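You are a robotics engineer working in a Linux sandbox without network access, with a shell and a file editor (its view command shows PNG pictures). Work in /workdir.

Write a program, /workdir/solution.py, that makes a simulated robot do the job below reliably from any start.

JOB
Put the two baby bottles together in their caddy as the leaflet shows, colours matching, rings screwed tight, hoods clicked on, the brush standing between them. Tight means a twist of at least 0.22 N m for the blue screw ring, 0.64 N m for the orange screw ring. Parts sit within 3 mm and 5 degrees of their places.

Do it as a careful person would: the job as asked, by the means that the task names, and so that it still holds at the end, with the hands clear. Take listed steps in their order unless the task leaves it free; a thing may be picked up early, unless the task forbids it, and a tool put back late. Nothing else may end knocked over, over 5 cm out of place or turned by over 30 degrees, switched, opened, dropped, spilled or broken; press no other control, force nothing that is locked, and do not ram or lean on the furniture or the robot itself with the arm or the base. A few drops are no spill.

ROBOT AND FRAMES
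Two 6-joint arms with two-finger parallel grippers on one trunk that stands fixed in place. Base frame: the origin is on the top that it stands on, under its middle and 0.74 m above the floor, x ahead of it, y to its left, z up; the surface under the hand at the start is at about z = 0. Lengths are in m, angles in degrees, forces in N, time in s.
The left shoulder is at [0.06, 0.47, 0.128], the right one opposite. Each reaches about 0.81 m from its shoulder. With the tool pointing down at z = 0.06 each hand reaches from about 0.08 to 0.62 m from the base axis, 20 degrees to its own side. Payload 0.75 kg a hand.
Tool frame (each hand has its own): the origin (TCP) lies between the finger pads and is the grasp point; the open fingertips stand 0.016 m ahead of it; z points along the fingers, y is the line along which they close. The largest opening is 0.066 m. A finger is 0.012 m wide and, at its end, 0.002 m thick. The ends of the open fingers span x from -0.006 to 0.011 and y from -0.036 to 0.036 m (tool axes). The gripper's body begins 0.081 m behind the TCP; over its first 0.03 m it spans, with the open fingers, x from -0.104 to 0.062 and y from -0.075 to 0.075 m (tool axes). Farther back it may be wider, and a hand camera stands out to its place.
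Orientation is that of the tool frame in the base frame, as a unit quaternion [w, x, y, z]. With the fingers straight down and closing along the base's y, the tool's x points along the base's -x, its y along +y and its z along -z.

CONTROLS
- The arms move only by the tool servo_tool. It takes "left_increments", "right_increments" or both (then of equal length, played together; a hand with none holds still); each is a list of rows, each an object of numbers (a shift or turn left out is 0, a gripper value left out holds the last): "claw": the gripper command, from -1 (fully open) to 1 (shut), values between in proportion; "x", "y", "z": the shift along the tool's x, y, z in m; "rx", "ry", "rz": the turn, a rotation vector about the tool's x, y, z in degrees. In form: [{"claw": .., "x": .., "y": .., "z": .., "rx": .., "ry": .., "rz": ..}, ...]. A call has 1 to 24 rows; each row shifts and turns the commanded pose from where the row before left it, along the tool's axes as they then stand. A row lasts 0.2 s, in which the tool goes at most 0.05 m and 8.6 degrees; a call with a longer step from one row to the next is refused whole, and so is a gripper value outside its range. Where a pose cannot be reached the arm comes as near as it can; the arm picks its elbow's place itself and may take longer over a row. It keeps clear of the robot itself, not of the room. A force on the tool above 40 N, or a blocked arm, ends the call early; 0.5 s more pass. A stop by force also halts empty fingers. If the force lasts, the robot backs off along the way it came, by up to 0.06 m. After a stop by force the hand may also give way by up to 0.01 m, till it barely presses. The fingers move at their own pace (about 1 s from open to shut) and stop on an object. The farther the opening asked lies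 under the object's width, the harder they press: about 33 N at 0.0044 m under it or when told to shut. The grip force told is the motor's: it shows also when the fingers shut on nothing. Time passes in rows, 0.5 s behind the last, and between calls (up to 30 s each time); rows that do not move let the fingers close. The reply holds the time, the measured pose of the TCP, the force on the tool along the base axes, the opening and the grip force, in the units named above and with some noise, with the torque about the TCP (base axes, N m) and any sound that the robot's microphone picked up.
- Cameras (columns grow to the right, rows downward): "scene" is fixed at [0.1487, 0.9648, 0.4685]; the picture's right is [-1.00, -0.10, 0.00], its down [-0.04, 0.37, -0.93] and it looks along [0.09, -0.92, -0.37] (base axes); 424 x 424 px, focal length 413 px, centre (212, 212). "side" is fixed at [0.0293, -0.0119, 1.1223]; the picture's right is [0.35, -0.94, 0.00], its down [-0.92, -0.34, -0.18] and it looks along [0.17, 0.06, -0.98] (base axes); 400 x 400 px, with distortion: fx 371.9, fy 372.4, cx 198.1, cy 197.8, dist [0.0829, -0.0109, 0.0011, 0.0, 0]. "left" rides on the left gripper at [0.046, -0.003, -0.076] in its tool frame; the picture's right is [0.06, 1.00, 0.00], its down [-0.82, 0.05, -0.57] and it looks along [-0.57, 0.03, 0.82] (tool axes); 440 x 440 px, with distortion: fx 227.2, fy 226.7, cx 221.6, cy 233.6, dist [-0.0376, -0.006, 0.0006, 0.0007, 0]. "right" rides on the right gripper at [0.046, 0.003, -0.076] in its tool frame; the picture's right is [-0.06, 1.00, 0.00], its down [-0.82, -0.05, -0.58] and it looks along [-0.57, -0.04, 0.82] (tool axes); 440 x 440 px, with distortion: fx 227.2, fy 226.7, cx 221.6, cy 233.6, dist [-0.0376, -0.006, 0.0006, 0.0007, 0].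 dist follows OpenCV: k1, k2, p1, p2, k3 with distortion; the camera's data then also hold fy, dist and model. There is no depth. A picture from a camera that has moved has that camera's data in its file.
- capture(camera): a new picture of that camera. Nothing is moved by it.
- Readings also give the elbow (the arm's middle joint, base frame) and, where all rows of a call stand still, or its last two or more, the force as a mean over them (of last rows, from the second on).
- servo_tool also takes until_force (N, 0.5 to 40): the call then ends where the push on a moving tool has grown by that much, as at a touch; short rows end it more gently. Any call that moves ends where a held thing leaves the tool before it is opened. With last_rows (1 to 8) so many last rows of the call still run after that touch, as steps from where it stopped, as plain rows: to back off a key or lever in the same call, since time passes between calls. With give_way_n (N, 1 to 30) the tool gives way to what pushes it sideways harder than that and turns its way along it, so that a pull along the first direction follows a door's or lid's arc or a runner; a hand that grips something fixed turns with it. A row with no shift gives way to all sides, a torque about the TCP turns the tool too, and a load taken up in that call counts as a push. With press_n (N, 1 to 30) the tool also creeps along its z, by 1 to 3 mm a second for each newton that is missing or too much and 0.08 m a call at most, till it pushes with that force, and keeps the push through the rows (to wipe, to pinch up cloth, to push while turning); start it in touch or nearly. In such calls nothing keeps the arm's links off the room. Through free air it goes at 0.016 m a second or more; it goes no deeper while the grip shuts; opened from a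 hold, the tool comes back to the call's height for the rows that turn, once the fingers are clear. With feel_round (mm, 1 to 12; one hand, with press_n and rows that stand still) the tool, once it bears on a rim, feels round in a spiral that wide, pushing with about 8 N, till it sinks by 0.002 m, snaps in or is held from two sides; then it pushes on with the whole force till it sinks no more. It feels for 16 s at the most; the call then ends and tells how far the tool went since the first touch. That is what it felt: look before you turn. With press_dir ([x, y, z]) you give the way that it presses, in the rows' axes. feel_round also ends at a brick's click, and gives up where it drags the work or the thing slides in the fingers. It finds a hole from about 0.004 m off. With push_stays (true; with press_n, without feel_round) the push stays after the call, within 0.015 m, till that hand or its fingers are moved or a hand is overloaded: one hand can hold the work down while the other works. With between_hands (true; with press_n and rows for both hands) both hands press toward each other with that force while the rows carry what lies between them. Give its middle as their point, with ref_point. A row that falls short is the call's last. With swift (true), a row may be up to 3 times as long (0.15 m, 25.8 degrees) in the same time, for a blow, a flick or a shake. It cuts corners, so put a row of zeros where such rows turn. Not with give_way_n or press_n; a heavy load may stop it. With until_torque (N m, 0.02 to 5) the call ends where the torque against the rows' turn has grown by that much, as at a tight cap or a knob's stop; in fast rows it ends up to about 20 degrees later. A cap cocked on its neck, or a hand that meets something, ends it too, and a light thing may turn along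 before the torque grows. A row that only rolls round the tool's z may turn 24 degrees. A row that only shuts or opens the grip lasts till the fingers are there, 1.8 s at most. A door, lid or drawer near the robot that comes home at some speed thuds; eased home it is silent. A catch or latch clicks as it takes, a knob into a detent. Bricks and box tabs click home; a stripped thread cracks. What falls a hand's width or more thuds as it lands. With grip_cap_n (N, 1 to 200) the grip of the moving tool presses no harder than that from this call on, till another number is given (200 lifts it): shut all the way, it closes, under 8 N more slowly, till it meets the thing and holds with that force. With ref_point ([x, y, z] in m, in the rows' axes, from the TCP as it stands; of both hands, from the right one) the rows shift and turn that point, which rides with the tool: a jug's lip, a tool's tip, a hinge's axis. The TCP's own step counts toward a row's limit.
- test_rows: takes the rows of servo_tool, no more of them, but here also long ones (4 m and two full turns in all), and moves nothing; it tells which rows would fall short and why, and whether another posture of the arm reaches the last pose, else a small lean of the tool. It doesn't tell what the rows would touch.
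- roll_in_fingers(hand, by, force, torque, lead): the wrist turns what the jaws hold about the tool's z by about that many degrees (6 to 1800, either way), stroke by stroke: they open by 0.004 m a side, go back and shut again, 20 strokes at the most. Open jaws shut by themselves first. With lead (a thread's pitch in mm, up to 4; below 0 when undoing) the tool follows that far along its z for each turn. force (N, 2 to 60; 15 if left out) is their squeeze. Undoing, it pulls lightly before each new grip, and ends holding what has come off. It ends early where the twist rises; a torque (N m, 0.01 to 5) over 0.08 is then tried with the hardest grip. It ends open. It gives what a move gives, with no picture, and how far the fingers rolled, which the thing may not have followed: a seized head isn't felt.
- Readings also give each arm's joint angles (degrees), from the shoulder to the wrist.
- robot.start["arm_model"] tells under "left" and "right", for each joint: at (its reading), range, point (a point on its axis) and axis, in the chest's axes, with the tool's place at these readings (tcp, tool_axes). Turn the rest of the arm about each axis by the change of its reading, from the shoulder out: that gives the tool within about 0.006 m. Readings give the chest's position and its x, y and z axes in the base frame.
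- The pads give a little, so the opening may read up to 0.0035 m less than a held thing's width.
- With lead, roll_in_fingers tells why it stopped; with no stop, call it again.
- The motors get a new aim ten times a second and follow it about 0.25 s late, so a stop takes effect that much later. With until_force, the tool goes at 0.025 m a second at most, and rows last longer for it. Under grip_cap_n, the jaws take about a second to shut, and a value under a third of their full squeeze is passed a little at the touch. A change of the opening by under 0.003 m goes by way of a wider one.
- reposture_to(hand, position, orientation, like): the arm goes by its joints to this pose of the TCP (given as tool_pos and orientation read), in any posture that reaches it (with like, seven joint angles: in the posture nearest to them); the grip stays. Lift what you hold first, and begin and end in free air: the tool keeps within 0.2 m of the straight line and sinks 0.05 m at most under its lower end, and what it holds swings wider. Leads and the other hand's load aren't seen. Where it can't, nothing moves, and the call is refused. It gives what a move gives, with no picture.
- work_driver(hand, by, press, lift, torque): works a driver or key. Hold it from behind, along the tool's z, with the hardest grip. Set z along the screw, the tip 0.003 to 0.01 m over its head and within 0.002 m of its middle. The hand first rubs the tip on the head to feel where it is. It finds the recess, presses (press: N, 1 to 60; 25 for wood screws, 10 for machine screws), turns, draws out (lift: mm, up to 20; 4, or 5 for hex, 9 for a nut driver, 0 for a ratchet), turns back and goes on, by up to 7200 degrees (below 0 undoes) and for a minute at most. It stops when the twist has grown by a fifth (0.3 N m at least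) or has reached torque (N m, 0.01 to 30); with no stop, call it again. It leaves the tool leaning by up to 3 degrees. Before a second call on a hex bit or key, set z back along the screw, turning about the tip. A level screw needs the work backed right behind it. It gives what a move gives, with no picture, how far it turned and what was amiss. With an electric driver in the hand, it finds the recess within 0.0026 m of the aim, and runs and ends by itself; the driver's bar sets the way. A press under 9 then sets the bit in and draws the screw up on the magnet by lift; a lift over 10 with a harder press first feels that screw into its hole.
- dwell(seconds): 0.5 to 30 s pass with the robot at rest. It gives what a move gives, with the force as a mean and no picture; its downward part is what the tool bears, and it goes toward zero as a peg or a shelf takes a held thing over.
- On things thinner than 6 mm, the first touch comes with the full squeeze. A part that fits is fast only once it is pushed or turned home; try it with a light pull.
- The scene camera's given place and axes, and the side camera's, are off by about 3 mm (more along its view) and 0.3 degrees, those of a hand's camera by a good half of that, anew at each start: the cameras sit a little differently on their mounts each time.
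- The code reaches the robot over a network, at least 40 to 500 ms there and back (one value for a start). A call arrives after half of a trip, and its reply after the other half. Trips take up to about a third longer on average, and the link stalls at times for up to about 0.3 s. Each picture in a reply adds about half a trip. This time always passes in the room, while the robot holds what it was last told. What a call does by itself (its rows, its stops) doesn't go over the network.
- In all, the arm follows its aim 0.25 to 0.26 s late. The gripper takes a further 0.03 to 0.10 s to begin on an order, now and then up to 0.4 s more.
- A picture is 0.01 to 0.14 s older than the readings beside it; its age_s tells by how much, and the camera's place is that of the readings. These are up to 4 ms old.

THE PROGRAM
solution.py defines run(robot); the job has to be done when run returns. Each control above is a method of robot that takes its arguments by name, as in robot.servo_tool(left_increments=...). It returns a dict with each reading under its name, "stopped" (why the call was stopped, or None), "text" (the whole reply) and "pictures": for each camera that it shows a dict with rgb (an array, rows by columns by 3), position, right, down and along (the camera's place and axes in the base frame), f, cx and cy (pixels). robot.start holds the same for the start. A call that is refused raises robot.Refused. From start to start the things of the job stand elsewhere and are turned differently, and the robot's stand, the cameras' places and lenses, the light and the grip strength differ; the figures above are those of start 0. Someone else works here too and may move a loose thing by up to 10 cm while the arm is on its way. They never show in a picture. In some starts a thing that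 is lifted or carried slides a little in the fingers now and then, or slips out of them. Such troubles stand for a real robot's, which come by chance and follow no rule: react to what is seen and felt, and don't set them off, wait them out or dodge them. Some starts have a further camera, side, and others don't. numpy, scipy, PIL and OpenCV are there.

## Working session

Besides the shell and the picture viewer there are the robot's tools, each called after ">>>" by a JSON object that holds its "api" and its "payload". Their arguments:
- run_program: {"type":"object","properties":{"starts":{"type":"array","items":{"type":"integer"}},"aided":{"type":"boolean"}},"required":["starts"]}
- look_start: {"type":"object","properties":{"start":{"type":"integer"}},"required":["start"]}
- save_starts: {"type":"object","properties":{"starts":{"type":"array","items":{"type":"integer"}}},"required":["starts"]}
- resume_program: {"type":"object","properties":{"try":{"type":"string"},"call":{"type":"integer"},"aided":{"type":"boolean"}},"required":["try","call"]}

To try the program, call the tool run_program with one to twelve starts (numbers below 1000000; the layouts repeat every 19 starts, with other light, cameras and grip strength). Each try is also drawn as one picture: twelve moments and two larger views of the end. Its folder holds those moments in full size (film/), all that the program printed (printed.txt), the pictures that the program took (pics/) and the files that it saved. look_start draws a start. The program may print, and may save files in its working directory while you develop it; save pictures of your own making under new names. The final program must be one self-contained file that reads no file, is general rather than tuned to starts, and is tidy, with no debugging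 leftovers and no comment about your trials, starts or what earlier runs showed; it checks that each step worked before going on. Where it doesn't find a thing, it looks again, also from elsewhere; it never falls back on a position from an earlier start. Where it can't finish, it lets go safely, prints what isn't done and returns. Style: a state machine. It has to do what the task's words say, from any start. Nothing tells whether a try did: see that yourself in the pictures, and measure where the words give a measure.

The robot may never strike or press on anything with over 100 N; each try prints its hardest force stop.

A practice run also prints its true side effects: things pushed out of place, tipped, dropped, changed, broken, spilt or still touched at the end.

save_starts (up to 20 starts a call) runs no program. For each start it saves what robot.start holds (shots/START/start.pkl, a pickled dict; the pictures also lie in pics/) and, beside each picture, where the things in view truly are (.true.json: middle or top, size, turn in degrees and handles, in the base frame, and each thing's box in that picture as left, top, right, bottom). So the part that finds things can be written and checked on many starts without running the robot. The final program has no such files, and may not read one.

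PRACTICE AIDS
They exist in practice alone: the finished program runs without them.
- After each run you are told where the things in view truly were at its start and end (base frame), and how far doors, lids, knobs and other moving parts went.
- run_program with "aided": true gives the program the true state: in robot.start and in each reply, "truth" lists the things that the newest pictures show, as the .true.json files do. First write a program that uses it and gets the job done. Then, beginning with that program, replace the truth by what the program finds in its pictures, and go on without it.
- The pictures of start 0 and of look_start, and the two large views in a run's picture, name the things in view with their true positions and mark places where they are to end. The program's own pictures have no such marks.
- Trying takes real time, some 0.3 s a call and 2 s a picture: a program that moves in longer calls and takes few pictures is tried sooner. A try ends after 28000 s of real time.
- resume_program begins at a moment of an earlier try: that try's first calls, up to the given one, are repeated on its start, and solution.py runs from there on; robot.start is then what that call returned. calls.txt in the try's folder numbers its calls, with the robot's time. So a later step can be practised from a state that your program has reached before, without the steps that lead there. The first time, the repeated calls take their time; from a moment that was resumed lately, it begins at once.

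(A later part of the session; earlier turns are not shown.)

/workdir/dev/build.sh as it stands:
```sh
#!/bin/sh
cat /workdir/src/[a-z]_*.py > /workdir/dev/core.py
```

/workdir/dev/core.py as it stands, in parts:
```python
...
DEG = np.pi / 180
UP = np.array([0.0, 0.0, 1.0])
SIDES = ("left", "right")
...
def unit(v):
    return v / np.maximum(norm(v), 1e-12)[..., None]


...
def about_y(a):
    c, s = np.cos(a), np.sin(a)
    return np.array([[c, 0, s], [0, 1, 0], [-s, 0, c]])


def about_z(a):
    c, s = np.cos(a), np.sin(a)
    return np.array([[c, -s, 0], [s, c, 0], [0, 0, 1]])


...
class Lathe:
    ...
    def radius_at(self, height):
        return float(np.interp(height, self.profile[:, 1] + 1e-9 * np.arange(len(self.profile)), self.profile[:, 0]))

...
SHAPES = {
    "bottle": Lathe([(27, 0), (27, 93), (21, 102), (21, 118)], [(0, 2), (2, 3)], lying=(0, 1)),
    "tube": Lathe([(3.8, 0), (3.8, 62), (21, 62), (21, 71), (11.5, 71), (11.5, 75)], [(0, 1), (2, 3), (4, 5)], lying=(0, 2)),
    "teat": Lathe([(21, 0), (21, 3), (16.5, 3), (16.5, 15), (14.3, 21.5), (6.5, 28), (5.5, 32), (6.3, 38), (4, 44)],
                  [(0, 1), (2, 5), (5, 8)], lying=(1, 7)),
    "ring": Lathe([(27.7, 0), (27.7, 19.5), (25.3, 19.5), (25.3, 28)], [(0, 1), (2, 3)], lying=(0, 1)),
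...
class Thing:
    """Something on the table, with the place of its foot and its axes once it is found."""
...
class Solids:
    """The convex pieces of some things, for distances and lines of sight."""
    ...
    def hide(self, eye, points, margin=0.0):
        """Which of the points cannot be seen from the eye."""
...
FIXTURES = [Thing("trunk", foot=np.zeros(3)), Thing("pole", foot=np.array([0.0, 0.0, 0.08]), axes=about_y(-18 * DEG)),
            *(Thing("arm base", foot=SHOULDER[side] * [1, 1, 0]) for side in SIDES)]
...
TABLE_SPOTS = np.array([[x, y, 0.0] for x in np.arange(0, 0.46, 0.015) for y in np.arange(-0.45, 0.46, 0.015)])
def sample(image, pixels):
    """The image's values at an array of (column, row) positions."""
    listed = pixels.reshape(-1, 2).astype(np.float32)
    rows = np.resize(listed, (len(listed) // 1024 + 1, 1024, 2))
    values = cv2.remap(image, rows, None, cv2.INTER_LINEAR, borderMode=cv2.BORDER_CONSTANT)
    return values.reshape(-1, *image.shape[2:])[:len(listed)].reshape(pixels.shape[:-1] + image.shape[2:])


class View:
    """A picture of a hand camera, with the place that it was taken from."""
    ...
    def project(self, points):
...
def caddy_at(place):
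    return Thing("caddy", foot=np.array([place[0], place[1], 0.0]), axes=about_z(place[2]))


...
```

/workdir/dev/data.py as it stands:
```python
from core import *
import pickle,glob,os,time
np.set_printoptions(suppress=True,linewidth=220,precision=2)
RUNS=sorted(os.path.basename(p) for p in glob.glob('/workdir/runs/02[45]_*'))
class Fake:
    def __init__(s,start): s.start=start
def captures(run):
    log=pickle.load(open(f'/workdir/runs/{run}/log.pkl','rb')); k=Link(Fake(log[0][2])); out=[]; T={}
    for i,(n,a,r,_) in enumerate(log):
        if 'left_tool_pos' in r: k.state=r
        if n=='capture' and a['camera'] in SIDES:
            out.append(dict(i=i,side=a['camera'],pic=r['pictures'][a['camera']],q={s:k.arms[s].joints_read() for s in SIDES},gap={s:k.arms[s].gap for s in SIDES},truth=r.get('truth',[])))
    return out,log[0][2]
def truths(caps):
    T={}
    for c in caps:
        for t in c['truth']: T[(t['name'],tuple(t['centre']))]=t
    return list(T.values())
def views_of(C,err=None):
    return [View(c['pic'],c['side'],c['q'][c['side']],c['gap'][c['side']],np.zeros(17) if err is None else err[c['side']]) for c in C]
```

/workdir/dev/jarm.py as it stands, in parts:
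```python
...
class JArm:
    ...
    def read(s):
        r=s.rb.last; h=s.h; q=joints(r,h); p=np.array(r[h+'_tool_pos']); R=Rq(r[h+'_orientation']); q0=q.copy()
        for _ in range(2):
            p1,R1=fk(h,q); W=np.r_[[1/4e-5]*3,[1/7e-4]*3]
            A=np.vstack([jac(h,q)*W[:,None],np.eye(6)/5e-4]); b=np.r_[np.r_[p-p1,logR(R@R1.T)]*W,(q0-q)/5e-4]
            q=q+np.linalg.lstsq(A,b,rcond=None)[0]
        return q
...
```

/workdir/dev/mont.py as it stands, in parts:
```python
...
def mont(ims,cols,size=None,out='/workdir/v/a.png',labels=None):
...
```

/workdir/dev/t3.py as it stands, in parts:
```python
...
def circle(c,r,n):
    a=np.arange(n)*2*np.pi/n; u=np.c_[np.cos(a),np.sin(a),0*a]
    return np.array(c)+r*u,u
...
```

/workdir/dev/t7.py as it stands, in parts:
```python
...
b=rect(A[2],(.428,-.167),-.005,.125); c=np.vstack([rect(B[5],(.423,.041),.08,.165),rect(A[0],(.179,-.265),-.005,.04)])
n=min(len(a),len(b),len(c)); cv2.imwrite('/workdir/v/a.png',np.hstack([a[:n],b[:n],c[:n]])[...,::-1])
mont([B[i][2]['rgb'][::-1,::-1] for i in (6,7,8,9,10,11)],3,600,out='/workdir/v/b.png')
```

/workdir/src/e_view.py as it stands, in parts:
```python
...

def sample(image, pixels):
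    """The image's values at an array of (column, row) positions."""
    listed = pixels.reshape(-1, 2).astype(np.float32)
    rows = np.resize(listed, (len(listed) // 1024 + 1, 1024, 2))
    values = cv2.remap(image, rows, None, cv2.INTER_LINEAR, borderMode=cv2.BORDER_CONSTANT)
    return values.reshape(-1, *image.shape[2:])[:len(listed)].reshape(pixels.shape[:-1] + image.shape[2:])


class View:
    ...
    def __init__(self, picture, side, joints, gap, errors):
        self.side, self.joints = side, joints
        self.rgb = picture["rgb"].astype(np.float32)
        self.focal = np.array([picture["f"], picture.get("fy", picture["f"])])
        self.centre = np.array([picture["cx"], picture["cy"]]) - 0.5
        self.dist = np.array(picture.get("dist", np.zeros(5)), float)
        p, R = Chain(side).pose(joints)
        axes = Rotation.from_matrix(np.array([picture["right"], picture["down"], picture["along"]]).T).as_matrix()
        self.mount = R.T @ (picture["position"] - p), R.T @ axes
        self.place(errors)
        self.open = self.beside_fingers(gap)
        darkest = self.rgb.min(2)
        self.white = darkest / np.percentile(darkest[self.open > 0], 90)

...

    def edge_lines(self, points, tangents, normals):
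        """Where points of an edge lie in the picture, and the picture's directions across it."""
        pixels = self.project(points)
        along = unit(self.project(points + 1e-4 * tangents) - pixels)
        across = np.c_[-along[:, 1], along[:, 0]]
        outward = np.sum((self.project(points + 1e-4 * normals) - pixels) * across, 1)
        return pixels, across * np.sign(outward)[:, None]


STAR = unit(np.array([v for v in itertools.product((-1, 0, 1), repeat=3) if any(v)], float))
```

```bash
cd /workdir/dev; export OMP_NUM_THREADS=1 OPENBLAS_NUM_THREADS=1; cat >> data.py <<'E'
KIND={'feeding':'bottle','tube':'tube','bottle teat':'teat','brush':'brush','ring':'ring','hood':'hood','caddy':'caddy','stand':'stand','leaflet':'leaflet'}
def true_things(T,shift=np.zeros(3)):
    out=[]
    for t in T:
        k=[v for a,v in KIND.items() if a in t['name']]
        if not k: continue
        k=k[0]; col={'tube':'green','teat':'cream','brush':'purple','stand':'wood'}.get(k,t['name'].split()[0]); c=np.array(t['centre'])+shift
        th=Thing(k,col,c-UP*SHAPES[k].height/2,about_z(t['yaw']*DEG)); th.tilt=t['tilt']; th.centre=c
        if k=='brush': th.foot=c-UP*.076
        if t['tilt']>170: th.axes=about_y(np.pi); th.foot=c+UP*SHAPES[k].height/2
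        out.append(th)
    return out
def calibrated(run):
    C,s=captures(run); errs,per,cad=pickle.load(open('/workdir/v/cal.pkl','rb'))[run]
    V=[View(c['pic'],c['side'],c['q'][c['side']],c['gap'][c['side']],e) for c,e in zip(C,per)]; T=truths(C); t=[t for t in T if 'caddy' in t['name']][0]
    return V,true_things(T,np.r_[cad[:2]-t['centre'][:2],0]),caddy_at(cad)
E
cat > t17.py <<'E'
from data import *
rng=np.random.default_rng(0); S={}
def chroma(rgb): L=np.log(rgb+8); return np.c_[L[:,0]-L[:,1],L[:,2]-L[:,1],L.mean(1)]
for run in RUNS:
    V,TT,cad=calibrated(run); tab=[]
    for v in V:
        px=v.project(TABLE_SPOTS); ok=sample(v.open,px)>.99; ref=np.median(chroma(sample(v.rgb,px[ok])),0); tab.append(ref)
        ok&=~Solids(TT+FIXTURES).hide(v.eye,TABLE_SPOTS+[0,0,.001],.004); S.setdefault('table',[]).append((chroma(sample(v.rgb,px[ok]))-ref)[::8])
        for t in TT:
            if t.kind=='leaflet' or 10<t.tilt<170: continue
            if t.kind=='stand': P=np.c_[rng.uniform(-.06,.06,30),rng.uniform(-.02,.02,30),rng.uniform(.01,.06,30)]
            elif t.kind=='caddy': P=np.array([[x,y,.03] for x in(-.02,.02) for y in(-.03,-.02,.02,.03)])
            else:
                h=rng.uniform(*{'tube':(.064,.07),'brush':(.075,.1),'teat':(.004,.02),'ring':(.005,.02)}.get(t.kind,(.01,t.shape.height-.01)),30); a=rng.uniform(0,7,30); r=np.array([t.shape.radius_at(x) for x in h])*rng.uniform(0,.7,30); P=np.c_[r*np.cos(a),r*np.sin(a),h]
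            P=P@t.axes.T+t.foot; px=v.project(P); ok=(sample(v.open,px)>.99)&~Solids([o for o in TT if o is not t and not(t.kind=='brush' and o.kind=='stand')]+FIXTURES).hide(v.eye,P,.003)
            S.setdefault(str(t),[]).append(chroma(sample(v.rgb,px[ok]))-ref)
    tab=np.array(tab); print(run,tab[:8].mean(0),tab[:8].std(0),tab[8:].mean(0),tab[8:].std(0))
im=np.full((900,1500,3),255,np.uint8)
cols=[(0,0,0),(255,0,255),(0,0,255),(0,160,0),(200,160,0),(255,120,0),(130,0,180),(0,0,120),(0,190,255),(255,0,0),(255,150,150),(120,70,0),(100,100,100)]
for i,(k,l) in enumerate(S.items()):
    X=np.vstack(l); X=X[rng.permutation(len(X))[:1500]]; cv2.putText(im,k,(10,20+20*i),0,.55,cols[i],1)
    for x in X: cv2.circle(im,(int(650+x[0]*400),int(330-x[1]*330)),1,cols[i],-1)
for a in np.arange(-1.5,2,.5): cv2.line(im,(int(650+a*400),0),(int(650+a*400),900),(200,200,200)); cv2.line(im,(150,int(330-a*330)),(1500,int(330-a*330)),(200,200,200))
cv2.imwrite('/workdir/v/a.png',im[...,::-1]); pickle.dump(S,open('/tmp/col.pkl','wb'))
E
python3 t17.py
```

```text
024_start6 [-0.05  0.04  4.68] [0.01 0.01 0.1 ] [-0.06  0.03  4.66] [0.01 0.01 0.08]
024_start7 [ 0.02 -0.03  5.07] [0.01 0.01 0.06] [ 0.   -0.03  5.1 ] [0.01 0.01 0.07]
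025_start38 [-0.03  0.01  4.9 ] [0.   0.   0.04] [-0.09  0.04  5.05] [0.   0.01 0.08]
025_start39 [-0.09  0.03  5.19] [0.   0.   0.06] [-0.12  0.05  5.14] [0.   0.   0.05]
025_start40 [-0.06  0.06  4.88] [0.   0.   0.05] [-0.04  0.05  4.86] [0.   0.   0.08]
025_start41 [ 0.02 -0.1   4.7 ] [0.01 0.01 0.07] [ 0.04 -0.1   4.78] [0.   0.01 0.11]
025_start46 [ 0.   -0.02  4.75] [0.   0.01 0.05] [-0.07  0.02  4.85] [0.   0.01 0.02]
025_start48 [-0.04 -0.04  4.79] [0.01 0.01 0.09] [-0.05 -0.02  4.81] [0.   0.01 0.07]
025_start50 [ 0.02 -0.1   4.81] [0.   0.01 0.08] [-0.03 -0.07  4.89] [0.   0.01 0.07]
025_start52 [-0.07  0.02  4.89] [0.   0.   0.03] [-0.01 -0.02  4.85] [0.   0.01 0.05]
025_start54 [-0.08  0.02  4.93] [0.01 0.01 0.08] [-0.04 -0.01  4.97] [0.   0.01 0.04]
025_start56 [ 0.   -0.09  4.81] [0.   0.   0.07] [-0.06 -0.06  4.85] [0.   0.   0.06]
```

View /workdir/v/a.png

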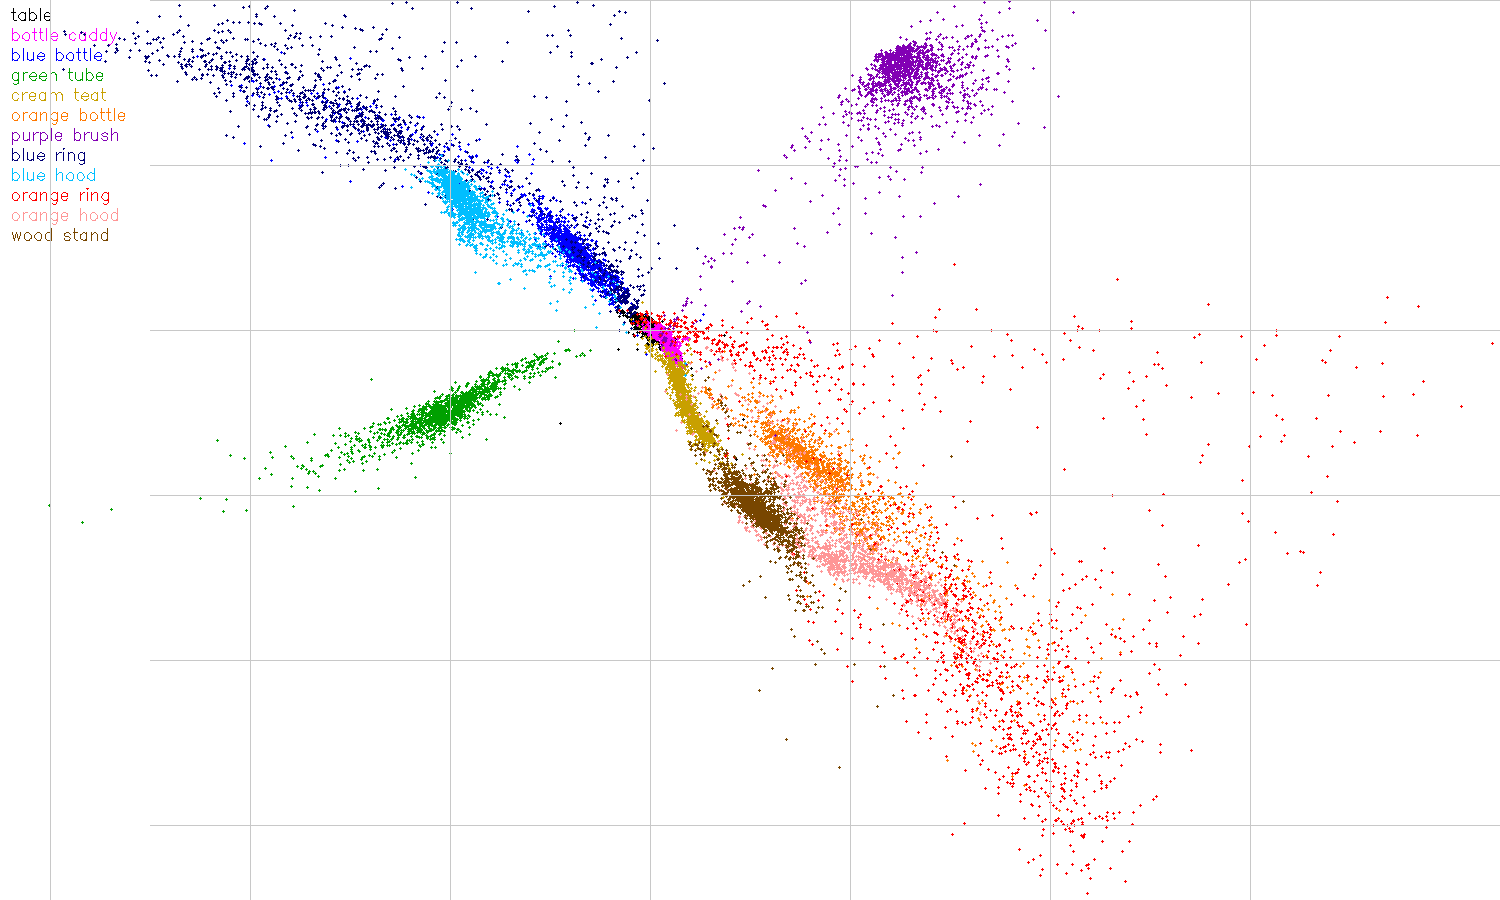

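```bash
cd /workdir; python3 - <<'E'
s=open('src/e_view.py').read()
s=s.replace('''

def sample(image''','''STAR = unit(np.array([v for v in itertools.product((-1, 0, 1), repeat=3) if any(v)], float))

# Against the table's grey: the hues of a colour (degrees), and the saturations where it begins and ends.
COLOURS = {"blue": (105, 165, 0.11, 9), "green": (-172, -135, 0.14, 9), "purple": (30, 70, 0.25, 9),
           "orange": (-56, -5, 0.2, 9), "wood": (-76, -58, 0.36, 1.1), "cream": (-98, -59, 0.085, 0.47)}


def ramp(values, middle, width):
    return np.clip((values - middle) / width + 0.5, 0, 1)


def chroma(rgb):
    level = np.log(rgb + 8)
    return level[..., ::2] - level[..., 1:2]


def sample(image''',1)
s=s[:s.rindex('\n\nSTAR = ')]
s=s.replace('''        self.white = darkest''','''        self.grey, self.colours = np.zeros(2), {}
        self.white = darkest''')
s=s.replace('''    def edge_lines(''','''    def table_chroma(self):
        pixels = self.project(TABLE_SPOTS)
        return chroma(sample(self.rgb, pixels[sample(self.open, pixels) > 0.99]))

    def colour(self, name):
        """How well each pixel matches a colour, from nought to one."""
        if name not in self.colours:
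            first, last, weakest, strongest = COLOURS[name]
            red, blue = np.moveaxis(chroma(self.rgb) - self.grey, -1, 0)
            hue, saturation = np.arctan2(blue, red) / DEG, np.hypot(red, blue)
            match = ramp(hue, first, 8) * ramp(-hue, -last, 8) * ramp(saturation, weakest, 0.6 * weakest)
            match *= ramp(-saturation, -strongest, 0.1) * ramp(self.rgb.max(2), 30, 20)
            self.colours[name] = (match * self.open).astype(np.float32)
        return self.colours[name]

    def edge_lines(''')
open('src/e_view.py','w').write(s)
s=open('dev/data.py').read()
s=s.replace("T=truths(C); t=","T=truths(C); balance(V); t=")
s+='''def balance(V):
    for sd in SIDES:
        if any(v.side==sd for v in V):
            g=np.median(np.vstack([v.table_chroma() for v in V if v.side==sd]),0)
            for v in V:
                if v.side==sd: v.grey=g
PAL={'blue':(0,0,255),'green':(0,255,0),'purple':(255,0,255),'orange':(255,60,0),'wood':(110,80,0),'cream':(255,255,120)}
def classes(v): return np.clip(sum(v.colour(k)[...,None]*c for k,c in PAL.items())+v.rgb.mean(2,keepdims=True)*.2,0,255).astype(np.uint8)
'''
open('dev/data.py','w').write(s)
E
sh dev/build.sh; cd dev; export OMP_NUM_THREADS=1 OPENBLAS_NUM_THREADS=1; python3 - <<'E'
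from data import *
from mont import mont
A=[];B=[]
for run,i in(('024_start6',6),('024_start7',5),('025_start39',14),('025_start41',13),('025_start50',7),('025_start56',14),('025_start38',11),('025_start40',6)):
    V,TT,cad=calibrated(run); A.append(V[i].rgb.astype(np.uint8)[::-1,::-1]); B.append(classes(V[i])[::-1,::-1])
mont(A[:4]+B[:4]+A[4:]+B[4:],4,380)
E
```

```text
(no output)
```

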